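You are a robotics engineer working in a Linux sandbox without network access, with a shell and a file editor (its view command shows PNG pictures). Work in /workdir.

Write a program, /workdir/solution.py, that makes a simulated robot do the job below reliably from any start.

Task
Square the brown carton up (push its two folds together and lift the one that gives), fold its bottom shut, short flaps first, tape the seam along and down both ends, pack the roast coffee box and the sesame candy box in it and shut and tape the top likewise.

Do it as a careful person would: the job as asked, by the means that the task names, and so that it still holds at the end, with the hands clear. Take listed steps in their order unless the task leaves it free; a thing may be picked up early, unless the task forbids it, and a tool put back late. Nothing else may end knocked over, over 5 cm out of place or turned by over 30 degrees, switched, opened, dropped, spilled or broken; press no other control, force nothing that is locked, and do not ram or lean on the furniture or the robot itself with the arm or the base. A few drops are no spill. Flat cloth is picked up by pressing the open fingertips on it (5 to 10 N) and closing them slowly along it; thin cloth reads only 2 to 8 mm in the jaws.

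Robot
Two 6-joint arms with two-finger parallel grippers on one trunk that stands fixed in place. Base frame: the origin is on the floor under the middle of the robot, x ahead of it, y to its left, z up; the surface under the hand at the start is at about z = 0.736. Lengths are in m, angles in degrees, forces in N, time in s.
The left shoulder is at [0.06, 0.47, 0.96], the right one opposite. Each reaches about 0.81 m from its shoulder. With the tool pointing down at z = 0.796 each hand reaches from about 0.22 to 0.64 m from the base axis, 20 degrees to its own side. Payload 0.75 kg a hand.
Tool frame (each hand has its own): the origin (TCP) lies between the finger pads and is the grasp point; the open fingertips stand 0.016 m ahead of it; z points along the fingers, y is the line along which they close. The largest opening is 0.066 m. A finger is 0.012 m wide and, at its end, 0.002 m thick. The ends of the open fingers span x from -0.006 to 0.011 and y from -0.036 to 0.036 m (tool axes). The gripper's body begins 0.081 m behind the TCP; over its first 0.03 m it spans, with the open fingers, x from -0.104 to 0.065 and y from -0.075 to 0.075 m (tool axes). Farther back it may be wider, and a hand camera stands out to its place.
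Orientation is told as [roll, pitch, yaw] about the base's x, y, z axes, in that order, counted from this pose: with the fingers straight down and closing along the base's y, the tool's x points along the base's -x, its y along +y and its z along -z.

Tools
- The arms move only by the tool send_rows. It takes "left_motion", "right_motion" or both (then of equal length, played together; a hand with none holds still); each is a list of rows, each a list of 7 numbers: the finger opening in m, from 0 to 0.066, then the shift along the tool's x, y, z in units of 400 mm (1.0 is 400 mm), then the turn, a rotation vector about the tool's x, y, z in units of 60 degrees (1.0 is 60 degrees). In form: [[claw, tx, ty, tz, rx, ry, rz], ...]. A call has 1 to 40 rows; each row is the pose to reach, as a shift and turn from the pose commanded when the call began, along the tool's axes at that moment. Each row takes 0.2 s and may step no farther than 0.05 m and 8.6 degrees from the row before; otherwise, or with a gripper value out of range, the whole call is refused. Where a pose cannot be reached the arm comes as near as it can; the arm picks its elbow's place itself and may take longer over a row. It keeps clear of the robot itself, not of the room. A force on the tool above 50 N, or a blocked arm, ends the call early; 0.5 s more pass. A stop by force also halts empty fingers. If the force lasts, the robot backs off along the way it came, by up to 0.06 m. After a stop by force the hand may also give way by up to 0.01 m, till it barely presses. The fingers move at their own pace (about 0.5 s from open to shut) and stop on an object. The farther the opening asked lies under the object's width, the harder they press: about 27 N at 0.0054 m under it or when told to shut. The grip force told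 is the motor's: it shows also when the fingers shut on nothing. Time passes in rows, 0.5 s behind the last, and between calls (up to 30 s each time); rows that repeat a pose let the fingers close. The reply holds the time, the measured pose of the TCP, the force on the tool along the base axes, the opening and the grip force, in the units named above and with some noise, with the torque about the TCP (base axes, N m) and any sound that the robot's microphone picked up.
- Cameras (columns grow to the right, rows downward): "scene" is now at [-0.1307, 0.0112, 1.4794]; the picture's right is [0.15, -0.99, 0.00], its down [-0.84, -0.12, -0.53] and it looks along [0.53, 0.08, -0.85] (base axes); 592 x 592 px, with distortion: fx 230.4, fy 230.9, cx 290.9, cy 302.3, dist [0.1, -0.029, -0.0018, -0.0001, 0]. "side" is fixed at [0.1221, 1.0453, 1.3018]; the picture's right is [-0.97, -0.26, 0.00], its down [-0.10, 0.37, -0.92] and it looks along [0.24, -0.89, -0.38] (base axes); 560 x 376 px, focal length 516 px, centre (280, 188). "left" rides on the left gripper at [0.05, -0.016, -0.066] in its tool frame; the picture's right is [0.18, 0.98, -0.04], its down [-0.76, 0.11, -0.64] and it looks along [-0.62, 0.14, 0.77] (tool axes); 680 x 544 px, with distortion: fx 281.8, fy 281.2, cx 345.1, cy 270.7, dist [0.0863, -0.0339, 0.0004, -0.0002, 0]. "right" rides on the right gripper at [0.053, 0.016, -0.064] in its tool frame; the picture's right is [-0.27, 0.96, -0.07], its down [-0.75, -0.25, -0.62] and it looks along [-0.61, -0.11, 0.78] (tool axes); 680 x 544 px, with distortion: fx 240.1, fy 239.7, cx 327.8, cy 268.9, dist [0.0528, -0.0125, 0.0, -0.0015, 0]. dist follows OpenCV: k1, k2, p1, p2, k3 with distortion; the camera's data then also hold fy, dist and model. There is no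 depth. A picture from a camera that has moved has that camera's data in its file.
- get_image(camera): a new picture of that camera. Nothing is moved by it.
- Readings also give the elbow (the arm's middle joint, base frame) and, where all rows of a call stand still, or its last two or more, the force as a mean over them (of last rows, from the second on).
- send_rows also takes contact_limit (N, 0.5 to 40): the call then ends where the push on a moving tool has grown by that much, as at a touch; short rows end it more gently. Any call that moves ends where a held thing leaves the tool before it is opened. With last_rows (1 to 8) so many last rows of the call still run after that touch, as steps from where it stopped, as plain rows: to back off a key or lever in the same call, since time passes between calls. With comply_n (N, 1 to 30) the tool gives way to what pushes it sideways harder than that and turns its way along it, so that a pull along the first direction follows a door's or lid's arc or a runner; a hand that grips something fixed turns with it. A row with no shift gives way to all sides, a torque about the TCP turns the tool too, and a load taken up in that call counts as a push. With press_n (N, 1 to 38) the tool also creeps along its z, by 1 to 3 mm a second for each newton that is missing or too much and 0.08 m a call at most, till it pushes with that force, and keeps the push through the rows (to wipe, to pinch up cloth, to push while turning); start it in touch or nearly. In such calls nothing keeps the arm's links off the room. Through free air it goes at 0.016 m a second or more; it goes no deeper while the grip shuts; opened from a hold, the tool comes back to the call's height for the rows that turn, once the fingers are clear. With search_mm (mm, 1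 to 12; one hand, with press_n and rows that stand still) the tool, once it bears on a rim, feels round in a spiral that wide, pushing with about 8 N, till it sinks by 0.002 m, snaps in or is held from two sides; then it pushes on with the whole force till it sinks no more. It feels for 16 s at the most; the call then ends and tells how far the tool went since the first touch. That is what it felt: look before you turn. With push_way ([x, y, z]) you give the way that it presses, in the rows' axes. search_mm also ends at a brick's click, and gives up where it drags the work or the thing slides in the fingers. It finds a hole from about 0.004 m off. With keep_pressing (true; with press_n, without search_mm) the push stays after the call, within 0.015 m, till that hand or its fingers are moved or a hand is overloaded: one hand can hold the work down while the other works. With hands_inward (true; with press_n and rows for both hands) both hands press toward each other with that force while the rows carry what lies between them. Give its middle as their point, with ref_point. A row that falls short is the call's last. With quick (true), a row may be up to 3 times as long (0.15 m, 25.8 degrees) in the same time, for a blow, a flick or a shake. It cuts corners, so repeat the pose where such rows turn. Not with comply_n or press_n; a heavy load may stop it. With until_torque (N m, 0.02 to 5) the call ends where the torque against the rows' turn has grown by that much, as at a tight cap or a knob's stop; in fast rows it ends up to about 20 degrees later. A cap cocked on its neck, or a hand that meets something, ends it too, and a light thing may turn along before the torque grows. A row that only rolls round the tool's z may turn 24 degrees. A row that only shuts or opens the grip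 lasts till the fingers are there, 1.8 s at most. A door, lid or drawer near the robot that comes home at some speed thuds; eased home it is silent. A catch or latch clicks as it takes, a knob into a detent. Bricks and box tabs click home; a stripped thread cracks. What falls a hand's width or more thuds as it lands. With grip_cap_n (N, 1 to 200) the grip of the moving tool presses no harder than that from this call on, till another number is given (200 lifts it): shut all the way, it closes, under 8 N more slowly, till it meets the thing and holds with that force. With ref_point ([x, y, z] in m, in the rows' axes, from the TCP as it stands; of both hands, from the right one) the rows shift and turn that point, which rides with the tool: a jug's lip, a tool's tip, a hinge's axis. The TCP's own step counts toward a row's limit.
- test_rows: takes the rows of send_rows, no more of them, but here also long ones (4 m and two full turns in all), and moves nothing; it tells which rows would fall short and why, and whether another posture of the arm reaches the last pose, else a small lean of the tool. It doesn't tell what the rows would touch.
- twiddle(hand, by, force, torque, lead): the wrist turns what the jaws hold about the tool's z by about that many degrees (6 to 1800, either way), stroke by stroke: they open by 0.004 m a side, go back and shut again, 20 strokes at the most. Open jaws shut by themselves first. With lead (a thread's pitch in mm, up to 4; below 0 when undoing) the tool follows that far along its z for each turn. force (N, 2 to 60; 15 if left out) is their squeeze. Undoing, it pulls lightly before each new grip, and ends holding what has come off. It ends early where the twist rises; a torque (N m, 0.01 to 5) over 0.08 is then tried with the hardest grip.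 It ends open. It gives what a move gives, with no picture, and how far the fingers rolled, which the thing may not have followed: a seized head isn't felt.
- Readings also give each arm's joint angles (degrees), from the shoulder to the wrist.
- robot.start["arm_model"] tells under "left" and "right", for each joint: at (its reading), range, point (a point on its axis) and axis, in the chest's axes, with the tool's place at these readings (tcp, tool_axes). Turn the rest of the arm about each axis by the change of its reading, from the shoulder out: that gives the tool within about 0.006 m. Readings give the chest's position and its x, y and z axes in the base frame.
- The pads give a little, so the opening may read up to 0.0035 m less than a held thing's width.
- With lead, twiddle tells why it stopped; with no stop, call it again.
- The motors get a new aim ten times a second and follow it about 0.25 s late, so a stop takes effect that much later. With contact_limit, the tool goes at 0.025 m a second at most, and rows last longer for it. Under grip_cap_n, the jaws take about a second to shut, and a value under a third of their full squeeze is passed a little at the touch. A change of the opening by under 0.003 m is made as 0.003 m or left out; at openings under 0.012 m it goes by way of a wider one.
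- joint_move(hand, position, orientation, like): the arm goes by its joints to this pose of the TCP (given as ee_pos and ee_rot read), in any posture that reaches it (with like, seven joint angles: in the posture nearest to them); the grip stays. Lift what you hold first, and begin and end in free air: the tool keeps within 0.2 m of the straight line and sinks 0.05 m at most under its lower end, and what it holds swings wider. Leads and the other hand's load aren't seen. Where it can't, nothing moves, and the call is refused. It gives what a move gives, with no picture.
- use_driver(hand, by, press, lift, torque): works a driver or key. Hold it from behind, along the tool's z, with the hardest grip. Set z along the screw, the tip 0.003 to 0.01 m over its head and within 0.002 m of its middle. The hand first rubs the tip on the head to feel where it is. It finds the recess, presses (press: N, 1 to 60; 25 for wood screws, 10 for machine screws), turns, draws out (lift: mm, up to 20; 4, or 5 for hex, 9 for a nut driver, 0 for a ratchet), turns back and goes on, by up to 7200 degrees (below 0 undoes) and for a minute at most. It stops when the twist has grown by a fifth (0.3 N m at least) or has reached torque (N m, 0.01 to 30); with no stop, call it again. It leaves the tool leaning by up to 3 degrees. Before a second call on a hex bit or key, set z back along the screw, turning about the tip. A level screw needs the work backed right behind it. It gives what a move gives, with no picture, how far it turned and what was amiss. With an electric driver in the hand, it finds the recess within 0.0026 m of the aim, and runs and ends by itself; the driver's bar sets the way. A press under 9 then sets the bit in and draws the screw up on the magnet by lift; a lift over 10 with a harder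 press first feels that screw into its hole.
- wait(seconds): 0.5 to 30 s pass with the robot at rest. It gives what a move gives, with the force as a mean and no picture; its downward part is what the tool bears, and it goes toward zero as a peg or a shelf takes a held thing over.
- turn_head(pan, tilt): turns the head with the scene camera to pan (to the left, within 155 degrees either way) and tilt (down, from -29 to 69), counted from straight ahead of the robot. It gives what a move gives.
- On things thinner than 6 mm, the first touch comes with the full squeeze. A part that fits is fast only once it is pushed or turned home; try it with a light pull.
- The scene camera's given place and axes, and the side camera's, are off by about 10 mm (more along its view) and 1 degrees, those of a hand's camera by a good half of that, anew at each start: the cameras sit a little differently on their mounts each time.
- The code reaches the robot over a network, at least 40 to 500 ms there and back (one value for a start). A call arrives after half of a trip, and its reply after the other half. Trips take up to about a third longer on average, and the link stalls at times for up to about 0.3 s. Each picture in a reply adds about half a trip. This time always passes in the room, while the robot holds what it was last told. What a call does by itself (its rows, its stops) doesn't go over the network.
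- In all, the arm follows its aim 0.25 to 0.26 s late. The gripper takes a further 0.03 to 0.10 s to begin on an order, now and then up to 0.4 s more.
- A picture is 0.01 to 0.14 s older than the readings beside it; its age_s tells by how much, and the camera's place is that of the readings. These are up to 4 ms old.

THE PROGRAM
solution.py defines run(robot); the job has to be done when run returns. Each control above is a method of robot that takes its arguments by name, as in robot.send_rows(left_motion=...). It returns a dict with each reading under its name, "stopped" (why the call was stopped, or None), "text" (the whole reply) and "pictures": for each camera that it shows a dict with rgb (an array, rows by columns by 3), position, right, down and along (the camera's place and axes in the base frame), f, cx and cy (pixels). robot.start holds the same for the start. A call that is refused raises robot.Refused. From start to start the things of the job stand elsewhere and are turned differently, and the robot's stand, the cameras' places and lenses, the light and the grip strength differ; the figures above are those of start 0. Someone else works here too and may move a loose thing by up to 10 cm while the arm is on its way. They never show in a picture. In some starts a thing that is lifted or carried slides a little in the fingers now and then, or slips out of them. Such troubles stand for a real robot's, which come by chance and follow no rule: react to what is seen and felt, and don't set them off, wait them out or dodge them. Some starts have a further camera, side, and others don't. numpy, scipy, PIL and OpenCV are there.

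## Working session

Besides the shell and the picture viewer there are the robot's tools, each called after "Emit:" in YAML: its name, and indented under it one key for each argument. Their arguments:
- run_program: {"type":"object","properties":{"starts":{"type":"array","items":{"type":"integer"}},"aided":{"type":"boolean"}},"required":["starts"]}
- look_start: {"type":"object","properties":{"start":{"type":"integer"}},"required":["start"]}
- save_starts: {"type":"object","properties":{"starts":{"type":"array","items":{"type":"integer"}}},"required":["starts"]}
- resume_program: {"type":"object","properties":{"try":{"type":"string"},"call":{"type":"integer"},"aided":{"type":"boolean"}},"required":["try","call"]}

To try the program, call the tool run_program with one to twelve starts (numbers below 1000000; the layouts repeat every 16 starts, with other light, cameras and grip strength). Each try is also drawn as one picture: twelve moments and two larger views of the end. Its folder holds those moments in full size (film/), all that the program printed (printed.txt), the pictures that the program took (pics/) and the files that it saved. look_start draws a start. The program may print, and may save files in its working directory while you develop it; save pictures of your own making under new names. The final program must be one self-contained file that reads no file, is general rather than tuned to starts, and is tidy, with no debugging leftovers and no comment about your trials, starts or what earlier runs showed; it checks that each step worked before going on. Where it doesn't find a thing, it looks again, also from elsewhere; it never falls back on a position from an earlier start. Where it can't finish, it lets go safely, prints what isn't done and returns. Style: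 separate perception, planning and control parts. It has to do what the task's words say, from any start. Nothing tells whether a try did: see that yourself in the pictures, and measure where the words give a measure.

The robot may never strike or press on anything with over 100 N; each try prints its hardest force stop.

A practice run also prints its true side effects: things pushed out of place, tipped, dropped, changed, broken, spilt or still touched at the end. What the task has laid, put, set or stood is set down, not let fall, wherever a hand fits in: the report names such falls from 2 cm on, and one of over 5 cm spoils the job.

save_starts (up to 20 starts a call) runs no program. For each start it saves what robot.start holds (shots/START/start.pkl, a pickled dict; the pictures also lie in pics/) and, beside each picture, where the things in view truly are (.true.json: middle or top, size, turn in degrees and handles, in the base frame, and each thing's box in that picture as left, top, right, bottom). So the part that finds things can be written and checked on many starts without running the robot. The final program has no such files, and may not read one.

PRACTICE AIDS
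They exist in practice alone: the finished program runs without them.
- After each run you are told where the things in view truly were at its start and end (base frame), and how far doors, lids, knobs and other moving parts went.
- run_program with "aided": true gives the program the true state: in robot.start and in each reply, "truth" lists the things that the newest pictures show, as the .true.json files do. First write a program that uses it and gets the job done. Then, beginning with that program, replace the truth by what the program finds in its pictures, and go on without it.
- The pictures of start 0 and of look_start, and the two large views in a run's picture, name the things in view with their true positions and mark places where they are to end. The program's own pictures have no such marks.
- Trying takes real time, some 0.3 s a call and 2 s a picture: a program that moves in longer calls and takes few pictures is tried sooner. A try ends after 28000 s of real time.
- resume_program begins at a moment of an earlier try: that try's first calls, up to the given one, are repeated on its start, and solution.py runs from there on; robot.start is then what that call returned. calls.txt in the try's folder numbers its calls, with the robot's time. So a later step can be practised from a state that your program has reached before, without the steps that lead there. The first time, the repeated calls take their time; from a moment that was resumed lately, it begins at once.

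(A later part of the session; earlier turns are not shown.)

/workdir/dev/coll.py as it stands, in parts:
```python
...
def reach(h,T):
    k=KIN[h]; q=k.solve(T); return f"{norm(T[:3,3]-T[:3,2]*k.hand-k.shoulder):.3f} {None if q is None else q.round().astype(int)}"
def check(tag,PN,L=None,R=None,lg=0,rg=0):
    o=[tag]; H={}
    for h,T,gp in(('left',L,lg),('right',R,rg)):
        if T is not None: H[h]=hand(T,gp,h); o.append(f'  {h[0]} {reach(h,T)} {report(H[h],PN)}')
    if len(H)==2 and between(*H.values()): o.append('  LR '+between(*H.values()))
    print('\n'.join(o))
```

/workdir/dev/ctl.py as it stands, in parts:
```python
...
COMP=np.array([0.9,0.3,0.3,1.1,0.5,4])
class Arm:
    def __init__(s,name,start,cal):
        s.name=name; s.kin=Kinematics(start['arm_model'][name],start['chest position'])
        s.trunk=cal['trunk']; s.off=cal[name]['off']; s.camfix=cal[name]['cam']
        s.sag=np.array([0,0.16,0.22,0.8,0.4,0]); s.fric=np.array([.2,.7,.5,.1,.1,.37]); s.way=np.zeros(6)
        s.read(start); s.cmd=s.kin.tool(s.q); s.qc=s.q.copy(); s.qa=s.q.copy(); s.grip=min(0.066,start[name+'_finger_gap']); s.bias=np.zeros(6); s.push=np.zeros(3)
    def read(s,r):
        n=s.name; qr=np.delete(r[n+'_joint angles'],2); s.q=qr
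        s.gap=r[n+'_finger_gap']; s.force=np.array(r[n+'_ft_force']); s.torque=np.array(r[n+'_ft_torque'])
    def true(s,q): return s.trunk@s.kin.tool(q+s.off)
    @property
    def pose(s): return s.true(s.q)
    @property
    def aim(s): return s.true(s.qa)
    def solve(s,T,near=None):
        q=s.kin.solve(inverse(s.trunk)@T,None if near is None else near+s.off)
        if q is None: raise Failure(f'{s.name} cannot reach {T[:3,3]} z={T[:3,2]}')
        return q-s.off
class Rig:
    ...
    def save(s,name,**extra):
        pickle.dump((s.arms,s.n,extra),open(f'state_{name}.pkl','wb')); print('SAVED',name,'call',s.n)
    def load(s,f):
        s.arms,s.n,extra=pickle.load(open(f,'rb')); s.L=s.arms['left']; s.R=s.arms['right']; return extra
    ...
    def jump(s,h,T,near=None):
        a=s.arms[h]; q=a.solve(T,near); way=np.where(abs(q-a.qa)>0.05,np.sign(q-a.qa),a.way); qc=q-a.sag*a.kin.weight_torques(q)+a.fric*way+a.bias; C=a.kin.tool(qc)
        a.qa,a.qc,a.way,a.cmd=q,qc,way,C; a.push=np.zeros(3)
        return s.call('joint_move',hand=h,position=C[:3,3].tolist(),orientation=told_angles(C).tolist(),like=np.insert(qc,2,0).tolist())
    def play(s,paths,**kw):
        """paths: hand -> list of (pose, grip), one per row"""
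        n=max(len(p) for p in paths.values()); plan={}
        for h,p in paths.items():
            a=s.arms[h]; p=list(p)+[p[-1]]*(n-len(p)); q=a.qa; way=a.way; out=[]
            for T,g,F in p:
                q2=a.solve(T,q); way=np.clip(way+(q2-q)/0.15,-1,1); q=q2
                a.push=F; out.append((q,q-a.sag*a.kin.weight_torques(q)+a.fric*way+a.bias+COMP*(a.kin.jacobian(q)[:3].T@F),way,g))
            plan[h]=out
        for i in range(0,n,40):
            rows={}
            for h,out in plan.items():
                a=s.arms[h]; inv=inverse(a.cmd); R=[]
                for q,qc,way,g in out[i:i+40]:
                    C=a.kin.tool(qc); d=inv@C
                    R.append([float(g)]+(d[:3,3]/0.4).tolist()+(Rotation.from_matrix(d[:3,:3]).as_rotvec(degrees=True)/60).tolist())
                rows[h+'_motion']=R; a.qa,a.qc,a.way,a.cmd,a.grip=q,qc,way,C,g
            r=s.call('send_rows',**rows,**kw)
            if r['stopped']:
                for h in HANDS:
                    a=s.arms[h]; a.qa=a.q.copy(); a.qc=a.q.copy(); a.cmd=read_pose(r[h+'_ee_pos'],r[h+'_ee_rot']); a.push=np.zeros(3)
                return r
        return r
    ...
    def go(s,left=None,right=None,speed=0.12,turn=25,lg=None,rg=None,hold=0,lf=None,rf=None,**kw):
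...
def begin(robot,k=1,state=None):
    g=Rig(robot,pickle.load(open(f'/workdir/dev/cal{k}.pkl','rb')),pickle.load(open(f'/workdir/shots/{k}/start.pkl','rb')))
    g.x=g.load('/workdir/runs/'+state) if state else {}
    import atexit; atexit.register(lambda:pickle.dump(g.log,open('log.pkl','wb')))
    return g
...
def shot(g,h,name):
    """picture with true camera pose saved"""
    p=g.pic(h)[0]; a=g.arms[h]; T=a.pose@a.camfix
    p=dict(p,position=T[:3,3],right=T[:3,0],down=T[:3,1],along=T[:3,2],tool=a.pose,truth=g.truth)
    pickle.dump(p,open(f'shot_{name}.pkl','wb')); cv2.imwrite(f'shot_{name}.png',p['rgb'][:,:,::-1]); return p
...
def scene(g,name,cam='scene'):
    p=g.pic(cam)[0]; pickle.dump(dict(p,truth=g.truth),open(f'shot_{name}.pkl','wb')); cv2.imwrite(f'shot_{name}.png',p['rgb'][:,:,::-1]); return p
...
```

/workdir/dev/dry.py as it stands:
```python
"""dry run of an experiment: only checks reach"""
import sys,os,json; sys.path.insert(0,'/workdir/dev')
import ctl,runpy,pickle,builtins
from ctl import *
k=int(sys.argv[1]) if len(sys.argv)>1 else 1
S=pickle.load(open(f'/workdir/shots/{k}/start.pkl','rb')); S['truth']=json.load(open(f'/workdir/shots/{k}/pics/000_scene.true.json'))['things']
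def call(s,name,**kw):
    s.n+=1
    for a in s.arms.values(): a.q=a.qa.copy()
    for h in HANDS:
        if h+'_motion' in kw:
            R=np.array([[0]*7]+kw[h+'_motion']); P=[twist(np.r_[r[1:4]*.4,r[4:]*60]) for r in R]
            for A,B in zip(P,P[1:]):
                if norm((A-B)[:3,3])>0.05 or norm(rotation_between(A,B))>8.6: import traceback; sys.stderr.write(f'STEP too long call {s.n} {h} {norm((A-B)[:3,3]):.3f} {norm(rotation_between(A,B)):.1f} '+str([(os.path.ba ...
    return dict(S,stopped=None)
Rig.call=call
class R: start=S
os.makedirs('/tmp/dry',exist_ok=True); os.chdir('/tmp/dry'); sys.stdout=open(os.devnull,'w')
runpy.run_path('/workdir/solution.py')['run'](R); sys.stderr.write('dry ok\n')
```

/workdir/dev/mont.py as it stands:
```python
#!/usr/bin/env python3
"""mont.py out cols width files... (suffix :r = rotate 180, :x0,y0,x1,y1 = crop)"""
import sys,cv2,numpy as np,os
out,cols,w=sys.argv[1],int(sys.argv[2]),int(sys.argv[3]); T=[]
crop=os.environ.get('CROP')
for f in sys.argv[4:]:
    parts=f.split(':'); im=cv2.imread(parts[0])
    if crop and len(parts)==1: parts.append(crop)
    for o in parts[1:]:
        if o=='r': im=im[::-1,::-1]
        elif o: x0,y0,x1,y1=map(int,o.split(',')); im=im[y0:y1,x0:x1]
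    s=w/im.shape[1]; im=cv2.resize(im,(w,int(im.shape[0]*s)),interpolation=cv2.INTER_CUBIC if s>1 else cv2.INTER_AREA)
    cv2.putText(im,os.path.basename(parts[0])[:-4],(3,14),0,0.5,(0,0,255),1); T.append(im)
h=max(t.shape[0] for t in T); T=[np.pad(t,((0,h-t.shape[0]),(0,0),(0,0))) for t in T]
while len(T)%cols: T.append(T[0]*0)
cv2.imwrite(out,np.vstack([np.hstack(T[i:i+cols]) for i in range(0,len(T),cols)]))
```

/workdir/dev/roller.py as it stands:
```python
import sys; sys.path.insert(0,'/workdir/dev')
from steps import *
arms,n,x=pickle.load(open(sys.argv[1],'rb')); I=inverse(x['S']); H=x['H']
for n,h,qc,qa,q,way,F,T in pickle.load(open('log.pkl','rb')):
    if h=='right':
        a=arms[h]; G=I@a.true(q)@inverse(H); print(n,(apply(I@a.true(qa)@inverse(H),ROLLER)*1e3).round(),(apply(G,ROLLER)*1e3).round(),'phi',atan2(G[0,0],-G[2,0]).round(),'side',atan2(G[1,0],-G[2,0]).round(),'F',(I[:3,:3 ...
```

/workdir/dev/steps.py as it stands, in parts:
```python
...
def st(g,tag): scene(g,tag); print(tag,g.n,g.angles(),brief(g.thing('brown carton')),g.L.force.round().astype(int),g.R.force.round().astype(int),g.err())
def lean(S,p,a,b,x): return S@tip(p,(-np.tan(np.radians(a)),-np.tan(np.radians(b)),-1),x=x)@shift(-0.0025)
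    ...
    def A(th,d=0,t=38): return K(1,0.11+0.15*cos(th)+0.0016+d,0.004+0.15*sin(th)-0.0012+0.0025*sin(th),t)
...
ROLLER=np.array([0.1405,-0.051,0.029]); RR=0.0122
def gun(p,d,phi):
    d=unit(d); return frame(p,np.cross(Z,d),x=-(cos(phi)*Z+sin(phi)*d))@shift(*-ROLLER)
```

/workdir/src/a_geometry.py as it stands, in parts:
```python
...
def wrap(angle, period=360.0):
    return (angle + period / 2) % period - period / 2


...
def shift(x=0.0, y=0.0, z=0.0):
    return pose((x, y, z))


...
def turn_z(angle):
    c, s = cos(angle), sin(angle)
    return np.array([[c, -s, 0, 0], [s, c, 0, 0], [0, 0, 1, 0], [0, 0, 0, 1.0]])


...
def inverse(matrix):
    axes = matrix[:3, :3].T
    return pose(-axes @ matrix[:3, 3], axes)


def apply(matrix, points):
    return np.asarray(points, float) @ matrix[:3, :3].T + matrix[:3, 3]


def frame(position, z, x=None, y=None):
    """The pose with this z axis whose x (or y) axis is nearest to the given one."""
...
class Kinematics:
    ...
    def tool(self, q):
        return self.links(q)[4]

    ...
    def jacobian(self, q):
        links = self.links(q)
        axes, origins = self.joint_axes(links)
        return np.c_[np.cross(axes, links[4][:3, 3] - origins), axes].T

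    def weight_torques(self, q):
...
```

```bash
cd /workdir/runs/037_start1; python3 /workdir/dev/roller.py ../036_start1/state_over.pkl; python3 ../../dev/mont.py /workdir/view/a.png 4 380 shot_l{a,b1,b3,b5}.png:r:260,0,560,330
```

```text
166 [120.   0. -10.] [113.   9.  12.] phi 5.0 side 3.0 F [-5. -6.  2.] T [-0.01  0.59 -0.11] dq [ 0.7 -0.   0.9  0.3 -0.1  1.3]
170 [120.  -0.  15.] [119.   0.  18.] phi 5.0 side 1.0 F [-4. -9. -8.] T [ 0.12  0.03 -0.03] dq [ 0.3  0.8  2.2 -0.3 -0.4 -0.1]
173 [120.  -0.  40.] [118.  -0.  44.] phi 5.0 side 0.0 F [ -5.  -9. -10.] T [0.19 0.05 0.01] dq [ 0.3  1.   1.6 -0.1  0.4 -0.4]
176 [90.  0. 40.] [90. -1. 40.] phi 5.0 side 0.0 F [ 5. 10.  0.] T [-0.05  0.06  0.07] dq [-0.2  2.6  0.8 -0.1  0.4 -0.5]
179 [60.  0. 30.] [61. -1. 31.] phi 5.0 side 0.0 F [ 4.  9. -1.] T [-0.02  0.16  0.11] dq [-0.3  2.6  0.7 -0.   0.5 -0.6]
182 [60. -0.  0.] [59.  3. 14.] phi 5.0 side 2.0 F [2. 7. 3.] T [-0.14  0.22  0.02] dq [-0.2  1.8  0.1 -0.   0.4  0.6]
185 [30. -0.  0.] [33.  3. 14.] phi 5.0 side 1.0 F [2. 8. 2.] T [-0.07  0.14  0.07] dq [-0.5  1.8 -0.2 -0.1  0.6 -0. ]
```

View /workdir/view/a.png

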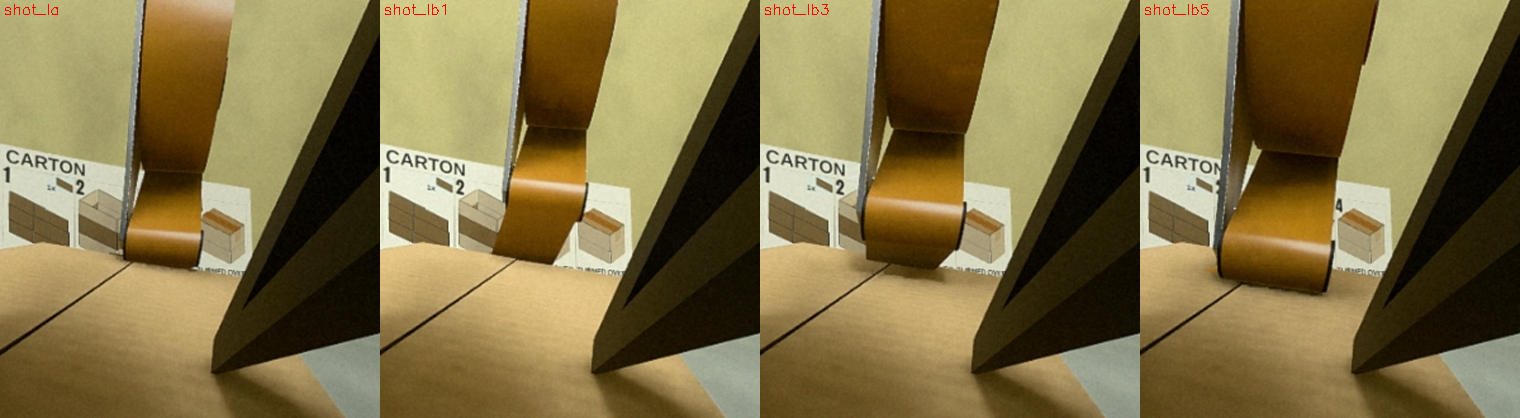

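```bash
cd /workdir/runs/037_start1; python3 -c "
import cv2; im=cv2.imread('film.png'); print(im.shape); h=im.shape[0]; cv2.imwrite('/workdir/view/a.png',cv2.resize(im,None,fx=.6,fy=.6,interpolation=cv2.INTER_AREA))"; ls film; ls ../../shots/*/pics/000_side.png; for k in 0 2 4 13; do cat ../../shots/$k/pics/000_side.json 2>/dev/null| tr -d ' \n' | cut -c1-200; echo; done
```

```text
(1000, 1280, 3)
00_220s.png
01_232s.png
02_247s.png
03_251s.png
04_251s.png
05_253s.png
06_254s.png
07_256s.png
08_258s.png
09_262s.png
10_262s.png
11_262s.png
../../shots/0/pics/000_side.png
../../shots/1/pics/000_side.png
../../shots/10/pics/000_side.png
../../shots/11/pics/000_side.png
../../shots/12/pics/000_side.png
../../shots/13/pics/000_side.png
../../shots/14/pics/000_side.png
../../shots/15/pics/000_side.png
../../shots/2/pics/000_side.png
../../shots/3/pics/000_side.png
../../shots/4/pics/000_side.png
../../shots/5/pics/000_side.png
../../shots/6/pics/000_side.png
../../shots/7/pics/000_side.png
../../shots/8/pics/000_side.png
../../shots/9/pics/000_side.png
{"position":[0.1221,1.0453,1.3018],"right":[-0.9655,-0.2603,0.0],"down":[-0.1001,0.3713,-0.9231],"along":[0.2403,-0.8913,-0.3845],"f":516.5,"cx":280.0,"cy":188.0,"age_s":0.045}

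{"position":[0.1857,-0.7734,1.3244],"right":[0.9526,-0.3043,0.0],"down":[-0.1833,-0.5738,-0.7982],"along":[0.2429,0.7604,-0.6024],"f":422.3,"cx":280.0,"cy":188.0,"age_s":0.078}

{"position":[0.0406,1.0421,1.1014],"right":[-0.9013,-0.4332,0.0],"down":[-0.0781,0.1626,-0.9836],"along":[0.4261,-0.8865,-0.1804],"f":516.5,"cx":280.0,"cy":188.0,"age_s":0.062}

{"position":[-0.2489,0.5272,1.209],"right":[-0.6255,-0.7802,0.0],"down":[-0.2579,0.2068,-0.9438],"along":[0.7363,-0.5904,-0.3306],"f":516.5,"cx":280.0,"cy":188.0,"age_s":0.033}
```

View /workdir/view/a.png

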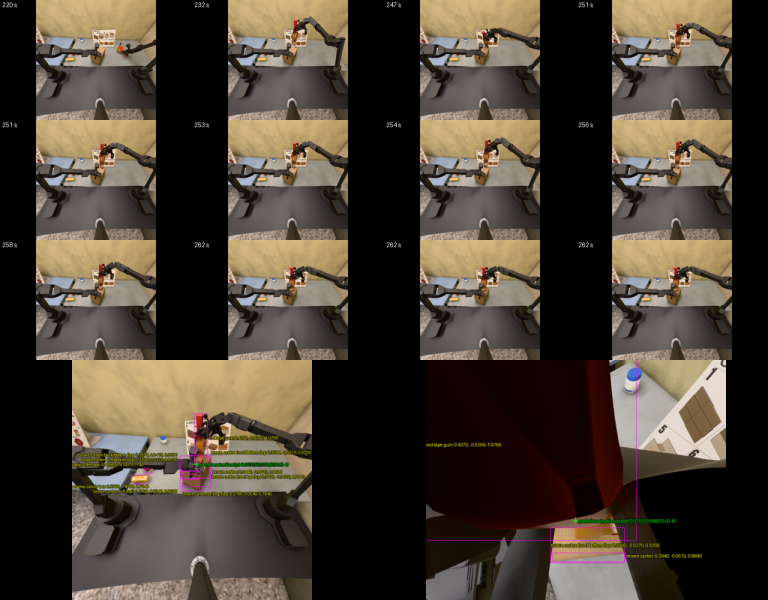

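```bash
cd /workdir/runs/037_start1; python3 ../../dev/mont.py /workdir/view/a.png 3 500 film.png:880,840,1080,980 shot_lb4.png:r:300,120,500,260 shot_b5.png:270,180,370,250
```

```text
(no output)
```

View /workdir/view/a.png

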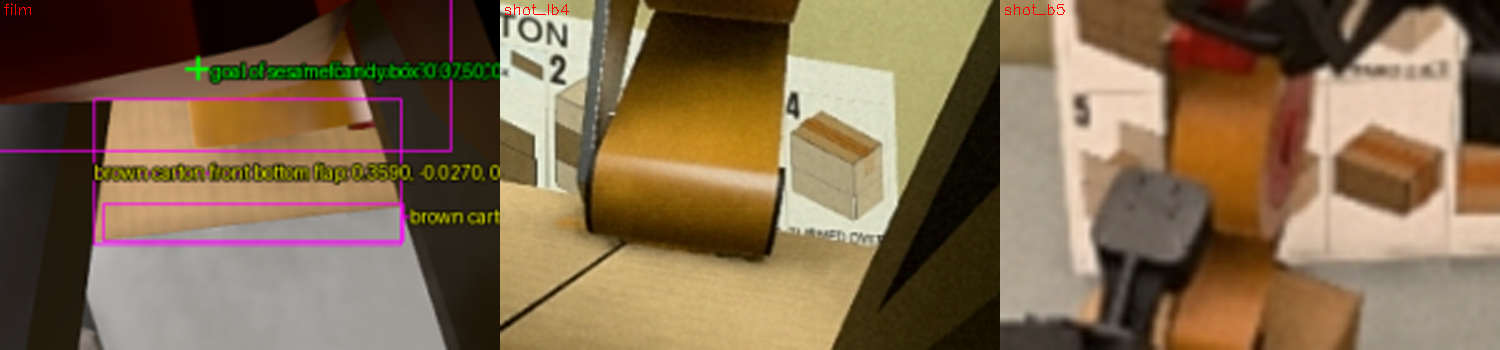

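```bash
cd /workdir
cat > /tmp/t.py <<'E'
import sys,glob; sys.path.insert(0,'/workdir/dev')
from coll import *
L=[]
for f in sorted(glob.glob('/workdir/runs/0[0-3]*_start1/log.pkl')):
    k=int(f.split('/')[3][:3])
    if k in (27,28,29): continue
    for l in pickle.load(open(f,'rb')):
        if len(l)==8:
            gunheld=l[1]=='right' and (k in(36,37,16) or (k==15 and l[0]>35))
            L.append((k,gunheld)+l)
print(len(L))
for j in range(6):
    R=[]
    for k,gh,n,h,qc,qa,q,way,F,T in L:
        K=KIN[h]; J=K.jacobian(q); tau=J.T@np.r_[F,T]; R.append((q[j]-qc[j],tau[j],K.weight_torques(q)[j],way[j],gh))
    R=np.array(R); A=R[:,1:3]; w=np.ones(len(R))
    for it in range(20):
        c=np.linalg.lstsq(A*w[:,None],R[:,0]*w,rcond=None)[0]; r=A@c-R[:,0]; w=1/np.sqrt(1+(r/0.1)**2)
    print(j,'deg/Nm',c,'mad',np.median(abs(r)).round(3))
t=36; H=frame((-0.054,-0.0175,0.022),(sin(t),0,-cos(t)),x=-X)
for k,gh,n,h,qc,qa,q,way,F,T in L:
    if gh and (k,n) in [(36,142),(36,143),(36,144),(36,148),(36,149),(37,170),(37,173),(37,176),(37,179),(15,36),(15,41),(15,43),(15,46),(16,36),(16,37)]:
        K=KIN[h]; J=K.jacobian(q); P=K.tool(q); r=P[:3,:3]@apply(inverse(H),(0.005,0,0.027)); W=-4.1*Z
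        print(k,n,'tau-gun',(J.T@(np.r_[F,T]-np.r_[W,np.cross(r,W)])).round(2),'load',(K.weight_torques(q)+J.T@np.r_[W,np.cross(r,W)]).round(1)[1:],'way',way.round(0).astype(int))
E
python3 /tmp/t.py
```

```text
1052
0 deg/Nm [0.709 0.   ] mad 0.324
1 deg/Nm [0.217 0.078] mad 0.372
2 deg/Nm [0.278 0.152] mad 0.221
3 deg/Nm [0.887 0.373] mad 0.223
4 deg/Nm [0.082 0.38 ] mad 0.231
5 deg/Nm [ 1.974 -0.713] mad 0.263
15 36 tau-gun [ 0.2   1.38  0.16 -0.08 -0.17 -0.06] load [ 6.3  3.3 -0.2 -1.2 -0. ] way [ 1 -1  1 -1 -1  1]
15 41 tau-gun [-0.31 -0.96 -1.18  0.13  0.28  0.04] load [ 6.4  3.  -0.1 -1.2 -0. ] way [ 1  1  1  1  1 -1]
15 43 tau-gun [ 1.25 -0.64  0.93 -0.72  0.69  0.01] load [ 7.6  1.5 -0.4 -1.6  0.3] way [-1  1 -1  1  1  1]
15 46 tau-gun [ 0.64 -0.58  0.63 -0.36  0.53  0.16] load [ 7.7  1.4 -0.4 -1.6  0.3] way [-1  1 -1  1  1 -1]
16 36 tau-gun [ 1.29 -0.45  1.02 -0.71  0.56 -0.  ] load [ 7.6  1.5 -0.5 -1.6  0.3] way [-1  1 -1  1  1  1]
16 37 tau-gun [ 0.11  0.18  1.64 -0.33  0.35  0.03] load [ 6.9  5.  -0.5 -0.2  0.2] way [ 1  1 -1 -1 -1  1]
36 142 tau-gun [-0.8  -0.1  -0.65  0.09 -0.25  0.04] load [ 6.2  3.4 -0.1 -0.8 -0. ] way [ 1 -1 -1 -1 -1  1]
36 143 tau-gun [ 1.14  0.62  2.48 -0.35  1.78 -0.01] load [ 8.2  5.5 -0.8  0.6  0.1] way [ 1  1 -1 -1 -1  1]
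36 144 tau-gun [ 1.4   0.59  2.5  -0.05  2.44 -0.02] load [10.5  5.5 -0.6  0.9  0. ] way [ 1  1 -1 -1  1  1]
36 148 tau-gun [-0.93  0.39 -2.07  0.19 -1.7   0.02] load [10.4  5.7 -0.6  0.7  0.1] way [ 1 -1  1  1 -1 -1]
36 149 tau-gun [-0.92  0.41 -1.89  0.12 -1.56 -0.04] load [10.2  5.7 -0.6  0.8  0.1] way [ 1 -1  1  0 -1  1]
37 170 tau-gun [ 0.31  0.79  2.55 -0.27  1.68 -0.02] load [ 9.8  5.8 -0.4  1.   0.1] way [-1  1 -1 -1  1  1]
37 173 tau-gun [ 0.71  1.14  2.81 -0.17  1.98 -0.03] load [ 9.8  5.7 -0.4  1.1  0.1] way [-1  1 -1 -1  1  1]
37 176 tau-gun [-0.99 -0.36 -2.66  0.01 -2.06 -0.06] load [ 9.5  5.8 -0.3  1.1  0.1] way [ 1 -1  1 -1 -1  1]
37 179 tau-gun [-0.93 -0.1  -2.31  0.05 -1.7  -0.01] load [ 9.2  5.8 -0.3  1.1  0.1] way [ 1 -1  1 -1 -1  1]
```

```bash
cd /workdir && cat > dev/fitsag.py <<'E'
import sys,glob; sys.path.insert(0,'/workdir/dev')
from coll import *
t=36; H=frame((-0.054,-0.0175,0.022),(sin(t),0,-cos(t)),x=-X); L=[]
for f in sorted(glob.glob('/workdir/runs/0[0-3]*_start1/log.pkl')):
    k=int(f.split('/')[3][:3]); last={}
    if k in (27,28,29): continue
    for l in pickle.load(open(f,'rb')):
        if len(l)!=8: continue
        n,h,qc,qa,q,way,F,T=l; K=KIN[h]; load=K.weight_torques(q)
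        moved=abs(qa-last.get(h,qa)); last[h]=qa
        gh=h=='right' and (k in(36,37,16) or (k==15 and n>35))
        if gh:
            r=K.tool(q)[:3,:3]@apply(inverse(H),(0.005,0,0.027)); W=-4.1*Z; load=load+K.jacobian(q).T@np.r_[W,np.cross(r,W)]
        L.append((q-qc,load,way,moved,np.ones(6)*gh))
L=np.array(L)
for j in range(6):
    d,load,way,m,gh=L[(L[:,3,j]>1)&(abs(L[:,2,j])>.9)][:,:,j].T
    A=np.c_[load,-way,-way*abs(load)]; w=np.ones(len(d))
    for it in range(30):
        c=np.linalg.lstsq(A*w[:,None],d*w,rcond=None)[0]; r=A@c-d; w=1/np.sqrt(1+(r/0.1)**2)
    print(j,len(d),'sag,f0,f1',c,'mad',np.median(abs(r)).round(3),'gun',np.median(abs(r[gh>0])).round(3))
E
python3 dev/fitsag.py
```

```text
0 362 sag,f0,f1 [0.    0.257 0.   ] mad 0.164 gun 0.2
1 410 sag,f0,f1 [0.158 0.062 0.107] mad 0.155 gun 0.27
2 411 sag,f0,f1 [0.182 0.284 0.11 ] mad 0.158 gun 0.314
3 346 sag,f0,f1 [0.79  0.166 0.159] mad 0.244 gun 0.396
4 411 sag,f0,f1 [0.333 0.096 0.051] mad 0.198 gun 0.173
5 437 sag,f0,f1 [-0.493  0.38  -0.113] mad 0.239 gun 0.342
```

```bash
cd /workdir && python3 - <<'E'
s=open('dev/ctl.py').read()
s=s.replace("    def read(s,r):",'''    weight=0; com=np.zeros(3); point=np.zeros(3)
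    def order(s,q,way,F):
        J=s.kin.jacobian(q); R=s.kin.tool(q)[:3,:3]; W=-s.weight*Z; own=s.kin.weight_torques(q); own[5]=0
        load=own+J.T@(np.r_[W,np.cross(R@s.com,W)]-np.r_[F,np.cross(R@s.point,F)])
        return q-SAG*load+(F0+F1*abs(load))*way+s.bias
    def read(s,r):''')
s=s.replace("class Arm:","SAG=np.array([.75,.165,.2,.8,.35,2.5]); F0=np.array([.25,.06,.28,.15,.1,.37]); F1=np.array([.1,.107,.11,.15,.05,0])\nclass Arm:")
s=s.replace("qc=q-a.sag*a.kin.weight_torques(q)+a.fric*way+a.bias;","qc=a.order(q,way,0*Z);").replace("q-a.sag*a.kin.weight_torques(q)+a.fric*way+a.bias+COMP*(a.kin.jacobian(q)[:3].T@F)","a.order(q,way,F)")
open('dev/ctl.py','w').write(s)
E
cat > solution.py <<'E'
import sys; sys.path.insert(0,'/workdir/dev')
from steps import *
def run(robot):
    g=begin(robot,1,'036_start1/state_over.pkl'); N=g.x['N']; H=g.x['H']; S=g.x['S']; u=S[:3,0]; R=g.R
    R.weight=4.1; R.com=apply(inverse(H),(0.005,0,0.027)); R.point=apply(inverse(H),ROLLER)
    P=lambda x,z,phi:S@gun((x,0.007,z),-X,phi)@H
    def at(): return apply(inverse(S)@R.pose,R.point)
    def see(t): print(t,g.n); scene(g,t); shot(g,'left','l'+t); shot(g,'right','r'+t)
    e=0.114+RR
    g.go(right=[P(0.145,-0.06,0),P(e,-0.06,0)],speed=0.06); g.go(rf=-3*u,lf=-20*Z+2*u); g.go(rf=-6*u,lf=-20*Z+4*u)
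    for z in(-0.04,-0.02,0): g.go(right=P(e,z,0),speed=0.03)
    g.save('wall',S=S,N=N,H=H)
    for z in(0.004,0.008,0.012,0.016):
        g.go(right=P(e,z,0),rf=-4*u,speed=0.03)
        if at()[0]<0.105: break
    g.go(right=P(min(0.105,at()[0]),RR,0),rf=-8*Z,lf=-20*Z); see('edge')
    g.go(right=P(0.06,RR,0),speed=0.03); g.go(right=P(0.02,RR,5),speed=0.03,rf=-12*Z); see('along'); g.save('along',S=S,N=N,H=H)
    g.go(lf=0*Z); g.go(shift(0,0,0.03)@g.L.aim); st(g,'lifted')
    A=lambda z:lean(S,(-0.02,0.06,z),0,42,Y)
    g.go(S@shift(0,0.13,0.02)@inverse(S)@g.L.aim,lg=0); g.jump('left',A(0.05)@shift(0,0,-0.03)); g.go([A(0.02),A(0.003)],speed=0.06); g.go(lf=-15*Z); st(g,'aside')
    for x,phi in((-0.03,25),(-0.08,45),(-0.11,60)): g.go(right=P(x,RR,phi),speed=0.04,rf=-6*Z)
    see('near'); g.save('near',S=S,N=N,H=H)
    g.go(right=P(-e,0.004,65),rf=-2*Z,speed=0.03); g.go(right=P(-e,-0.004,68),rf=4*u,lf=-15*Z-3*u,speed=0.03)
    for z in(-0.02,-0.04,-0.055): g.go(right=P(-e,z,72),rf=6*u,speed=0.03)
    see('down'); st(g,'down'); g.save('down',S=S,N=N,H=H)
E
python3 dev/dry.py 2>&1 | tail -3
```

```text
    if q is None: raise Failure(f'{s.name} cannot reach {T[:3,3]} z={T[:3,2]}')
                  ^^^^^^^^^^^^^^^^^^^^^^^^^^^^^^^^^^^^^^^^^^^^^^^^^^^^^^^^^^^^^
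a_geometry.Failure: right cannot reach [0.352 0.033 1.127] z=[ 0.486  0.669 -0.562]
```

```bash
cd /workdir && cat > /tmp/t.py <<'E'
import sys; sys.path.insert(0,'/workdir/dev')
from coll import *; from steps import *
t=36; H=frame((-0.054,-0.0175,0.022),(sin(t),0,-cos(t)),x=-X); e=0.114+RR
for c,yaw in(((0.3775,0.0065),-24),((0.36,-0.04),-10)):
  S=shift(*c,zt+0.1795)@turn_z(yaw); print(c,yaw)
  for x,z,phi in((e,-0.06,0),(e,RR,0),(0.02,RR,5),(-0.03,RR,25),(-0.03,RR,0),(-0.08,RR,45),(-0.08,RR,10),(-0.11,RR,30),(-0.11,RR,60),(-e,-0.055,72),(-e,-0.055,55),(-e-0.02,-0.04,30)):
    print(x,z,phi,reach('right',S@gun((x,0.007,z),-X,phi)@H))
E
python3 /tmp/t.py
```

```text
(0.3775, 0.0065) -24
0.1262 -0.06 0 0.534 [ 34  27  68  39  43 130]
0.1262 0.0122 0 0.567 [ 34  28  53  31  54 141]
0.02 0.0122 5 0.521 [ 50  15  73  16  40 154]
-0.03 0.0122 25 0.499 [  71   12   80  -32   37 -171]
-0.03 0.0122 0 0.515 [ 53  14  75  17  40 159]
-0.08 0.0122 45 0.504 [  89   20   79  -65   51 -151]
-0.08 0.0122 10 0.506 None
-0.11 0.0122 30 0.512 [  85   16   76  -48   46 -156]
-0.11 0.0122 60 0.520 [  99   30   73  -77   62 -149]
-0.1262 -0.055 72 0.524 [ 103   45   71  -88   69 -141]
-0.1262 -0.055 55 0.507 [  99   33   77  -79   59 -138]
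-0.1462 -0.04 30 0.499 [  89   20   80  -56   45 -143]
(0.36, -0.04) -10
0.1262 -0.06 0 0.546 [ 31  30  63  48  56 114]
0.1262 0.0122 0 0.578 [ 31  32  46  42  67 126]
0.02 0.0122 5 0.502 [ 43  10  79  37  48 126]
-0.03 0.0122 25 0.435 [ 65  -3  99  -4  26 154]
-0.03 0.0122 0 0.490 [ 46   7  83  38  48 130]
-0.08 0.0122 45 0.398 [  90   -3  109  -70   35 -147]
-0.08 0.0122 10 0.452 [ 60  -2  95  19  35 145]
-0.11 0.0122 30 0.420 [  83   -5  104  -41   31 -167]
-0.11 0.0122 60 0.392 [ 104    6  111  -88   52 -134]
-0.1262 -0.055 72 0.382 [ 110   23  113 -101   65 -119]
-0.1262 -0.055 55 0.375 [ 103   10  115  -93   50 -121]
-0.1462 -0.04 30 0.392 [  89   -2  110  -59   29 -144]
```

```bash
cd /workdir && cat > /tmp/t.py <<'E'
import sys; sys.path.insert(0,'/workdir/dev')
from coll import *; from steps import *
t=36; H=frame((-0.054,-0.0175,0.022),(sin(t),0,-cos(t)),x=-X); e=0.114+RR; K=KIN['right']; K.limits[3]=K.limits[5]=(-190,190)
for c,yaw,h in(((0.3775,0.0065),-24,.1795),((0.37,0),-10,.1795),((0.37,-0.02),0,.1795),((0.37,0),-10,.105)):
  S=shift(*c,zt+h)@turn_z(yaw); print(c,yaw,h,'start',reach('right',S@gun((e,0,-0.06),-X,0)@H),reach('right',S@gun((e,0,RR),-X,15)@H),'end',reach('right',S@gun((-e,0,-0.055),-X,70)@H))
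  for phi in(0,30,45,60,75,88):
    print(phi,*['%18s'%(None if (q:=K.solve(S@gun((x,0,RR),-X,phi)@H,np.array([50,10,80,0,200,100])*[1,1,1,0,0.5,0]+0)) is None else str((q[3:] if q[4]>0 else np.array([wrap(q[3]+180),-q[4],wrap(q[5]+180)])).round().astype(int))) for x in(0.11,0.06,0,-0.06,-0.11)])
E
python3 /tmp/t.py
```

```text
(0.3775, 0.0065) -24 0.1795 start 0.529 [ 34  26  70  40  42 128] 0.528 [ 43  17  70  16  39 142] end 0.517 [ 103   43   74  -88   68 -139]
0      [ 31  52 140]      [ 28  46 145]      [ 22  41 153]      [ 13  38 164]      [  4  36 175]
30      [-17  28 164]      [-28  30 177]   [ -38   35 -170]   [ -45   41 -160]   [ -49   46 -155]
45   [ -60   27 -163]   [ -64   33 -157]   [ -65   41 -152]   [ -66   48 -150]   [ -65   55 -149]
60   [ -91   37 -140]   [ -88   43 -141]   [ -84   50 -143]   [ -81   57 -145]   [ -78   63 -148]
75   [-109   50 -130]   [-103   55 -134]   [ -97   60 -138]   [ -92   66 -143]   [ -88   70 -148]
88   [-119   62 -128]   [-113   65 -132]   [-106   69 -137]   [-101   73 -143]   [ -97   76 -149]
(0.37, 0) -10 0.1795 start 0.569 [ 33  37  51  44  58 121] 0.550 [ 40  23  61  32  49 122] end 0.409 [ 107   25  106 -101   61 -122]
0      [ 39  67 132]      [ 39  59 130]      [ 37  51 132]      [ 33  45 137]      [ 28  40 145]
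30      [ 18  28 123]      [  7  25 136]      [-10  24 157]      [-28  27 177]   [ -39   31 -170]
45      [-29  12 160]   [ -50   16 -176]   [ -63   24 -160]   [ -68   32 -152]   [ -69   39 -148]
60   [-111   20 -127]   [-104   27 -131]   [ -97   35 -134]   [ -92   44 -136]   [ -88   50 -137]
75   [-132   40 -113]   [-123   45 -119]   [-114   51 -124]   [-106   57 -129]   [-100   62 -132]
88   [-140   57 -112]   [-132   60 -116]   [-122   64 -121]   [-114   68 -126]   [-108   71 -131]
(0.37, -0.02) 0 0.1795 start 0.595 [ 32  47  33  46  71 118] 0.564 [ 37  27  54  40  59 111] end 0.314 [ 108   13  129 -114   58 -109]
0               None      [ 44  70 122]      [ 44  61 120]      [ 44  54 122]      [ 42  49 125]
30         [39 35 98]      [ 35  30 104]      [ 24  25 116]      [  6  22 138]      [-14  23 160]
45         [42 13 84]      [ 19   9 109]      [-35  10 166]   [ -61   18 -164]   [ -68   26 -153]
60   [-165   11  -78]   [-136   15 -104]   [-116   23 -120]   [-104   32 -128]   [ -97   41 -130]
75   [-160   35  -93]   [-147   39 -102]   [-132   45 -110]   [-120   51 -117]   [-111   57 -121]
88   [-161   56  -99]   [-151   60 -103]   [-139   64 -109]   [-127   68 -114]   [-118   71 -118]
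(0.37, 0) -10 0.105 start 0.545 [ 33  38  63  51  49 108] 0.516 [ 40  23  75  41  38 110] end 0.407 [ 107   36  107 -106   64 -110]
0      [ 45  55 119]      [ 46  48 118]      [ 46  41 120]      [ 44  34 124]      [ 39  29 131]
30      [ 32  16 108]      [ 15  12 129]      [-23  11 169]   [ -50   16 -159]   [ -60   22 -146]
45   [-113    6 -115]   [-104   13 -121]   [ -96   21 -124]   [ -91   29 -125]   [ -86   36 -126]
60   [-136   28  -99]   [-126   33 -106]   [-114   39 -112]   [-105   45 -117]   [ -98   51 -120]
75   [-141   49 -101]   [-132   52 -105]   [-122   57 -110]   [-113   61 -115]   [-106   64 -119]
88   [-144   66 -104]   [-136   68 -107]   [-126   70 -112]   [-117   73 -116]   [-111   75 -121]
```

```bash
cd /workdir
cat > /tmp/t.py <<'E'
import sys; sys.path.insert(0,'/workdir/dev')
from coll import *; from steps import *
N=shift(0.488,-0.407,zt)@turn_z(14)
PN={'handle':(N@shift(-.0885,-.0175,.029),np.array([.0645,.0105,.017])),'roll':(N@shift(.039,.01,.029),np.array([.055,.02,.029]))}
for t in(34,38,42):
    H=frame((-0.044,-0.0175,0.022),(sin(t),0,-cos(t)),x=X); check(str(t),PN,None,N@H,0,0.045); print(reach('right',N@H@shift(0,0,-0.08)),reach('right',shift(0,0,0.1)@N@H))
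E
python3 /tmp/t.py
```

```text
34
  r 0.283 [   2   24  136  -29  -14 -162] tip-handle 12, tip-roll 12, tip-table 7, fing-handle 13, fing-table 14, rail-handle 14, d405-handle 10
0.241 [ -1   5 144 106   8  62] 0.290 [  2   4 134  40  11 130]
38
  r 0.273 [   1   25  138  -22  -21 -169] tip-handle 12, tip-roll 12, tip-table 8, fing-handle 13, fing-table 14, rail-handle 9, d405-handle 5
0.224 [  -2    5  148  -43  -14 -150] 0.277 [  1   4 137  77   8  93]
42
  r 0.264 [   1   26  140  -19  -28 -173] tip-handle 12, tip-roll 11, tip-table 8, fing-handle 13, fing-table 14, rail-handle 4, d405-handle 0
0.209 [  -3    7  151  -31  -22 -163] 0.265 [  1   4 139 118  10  51]
```

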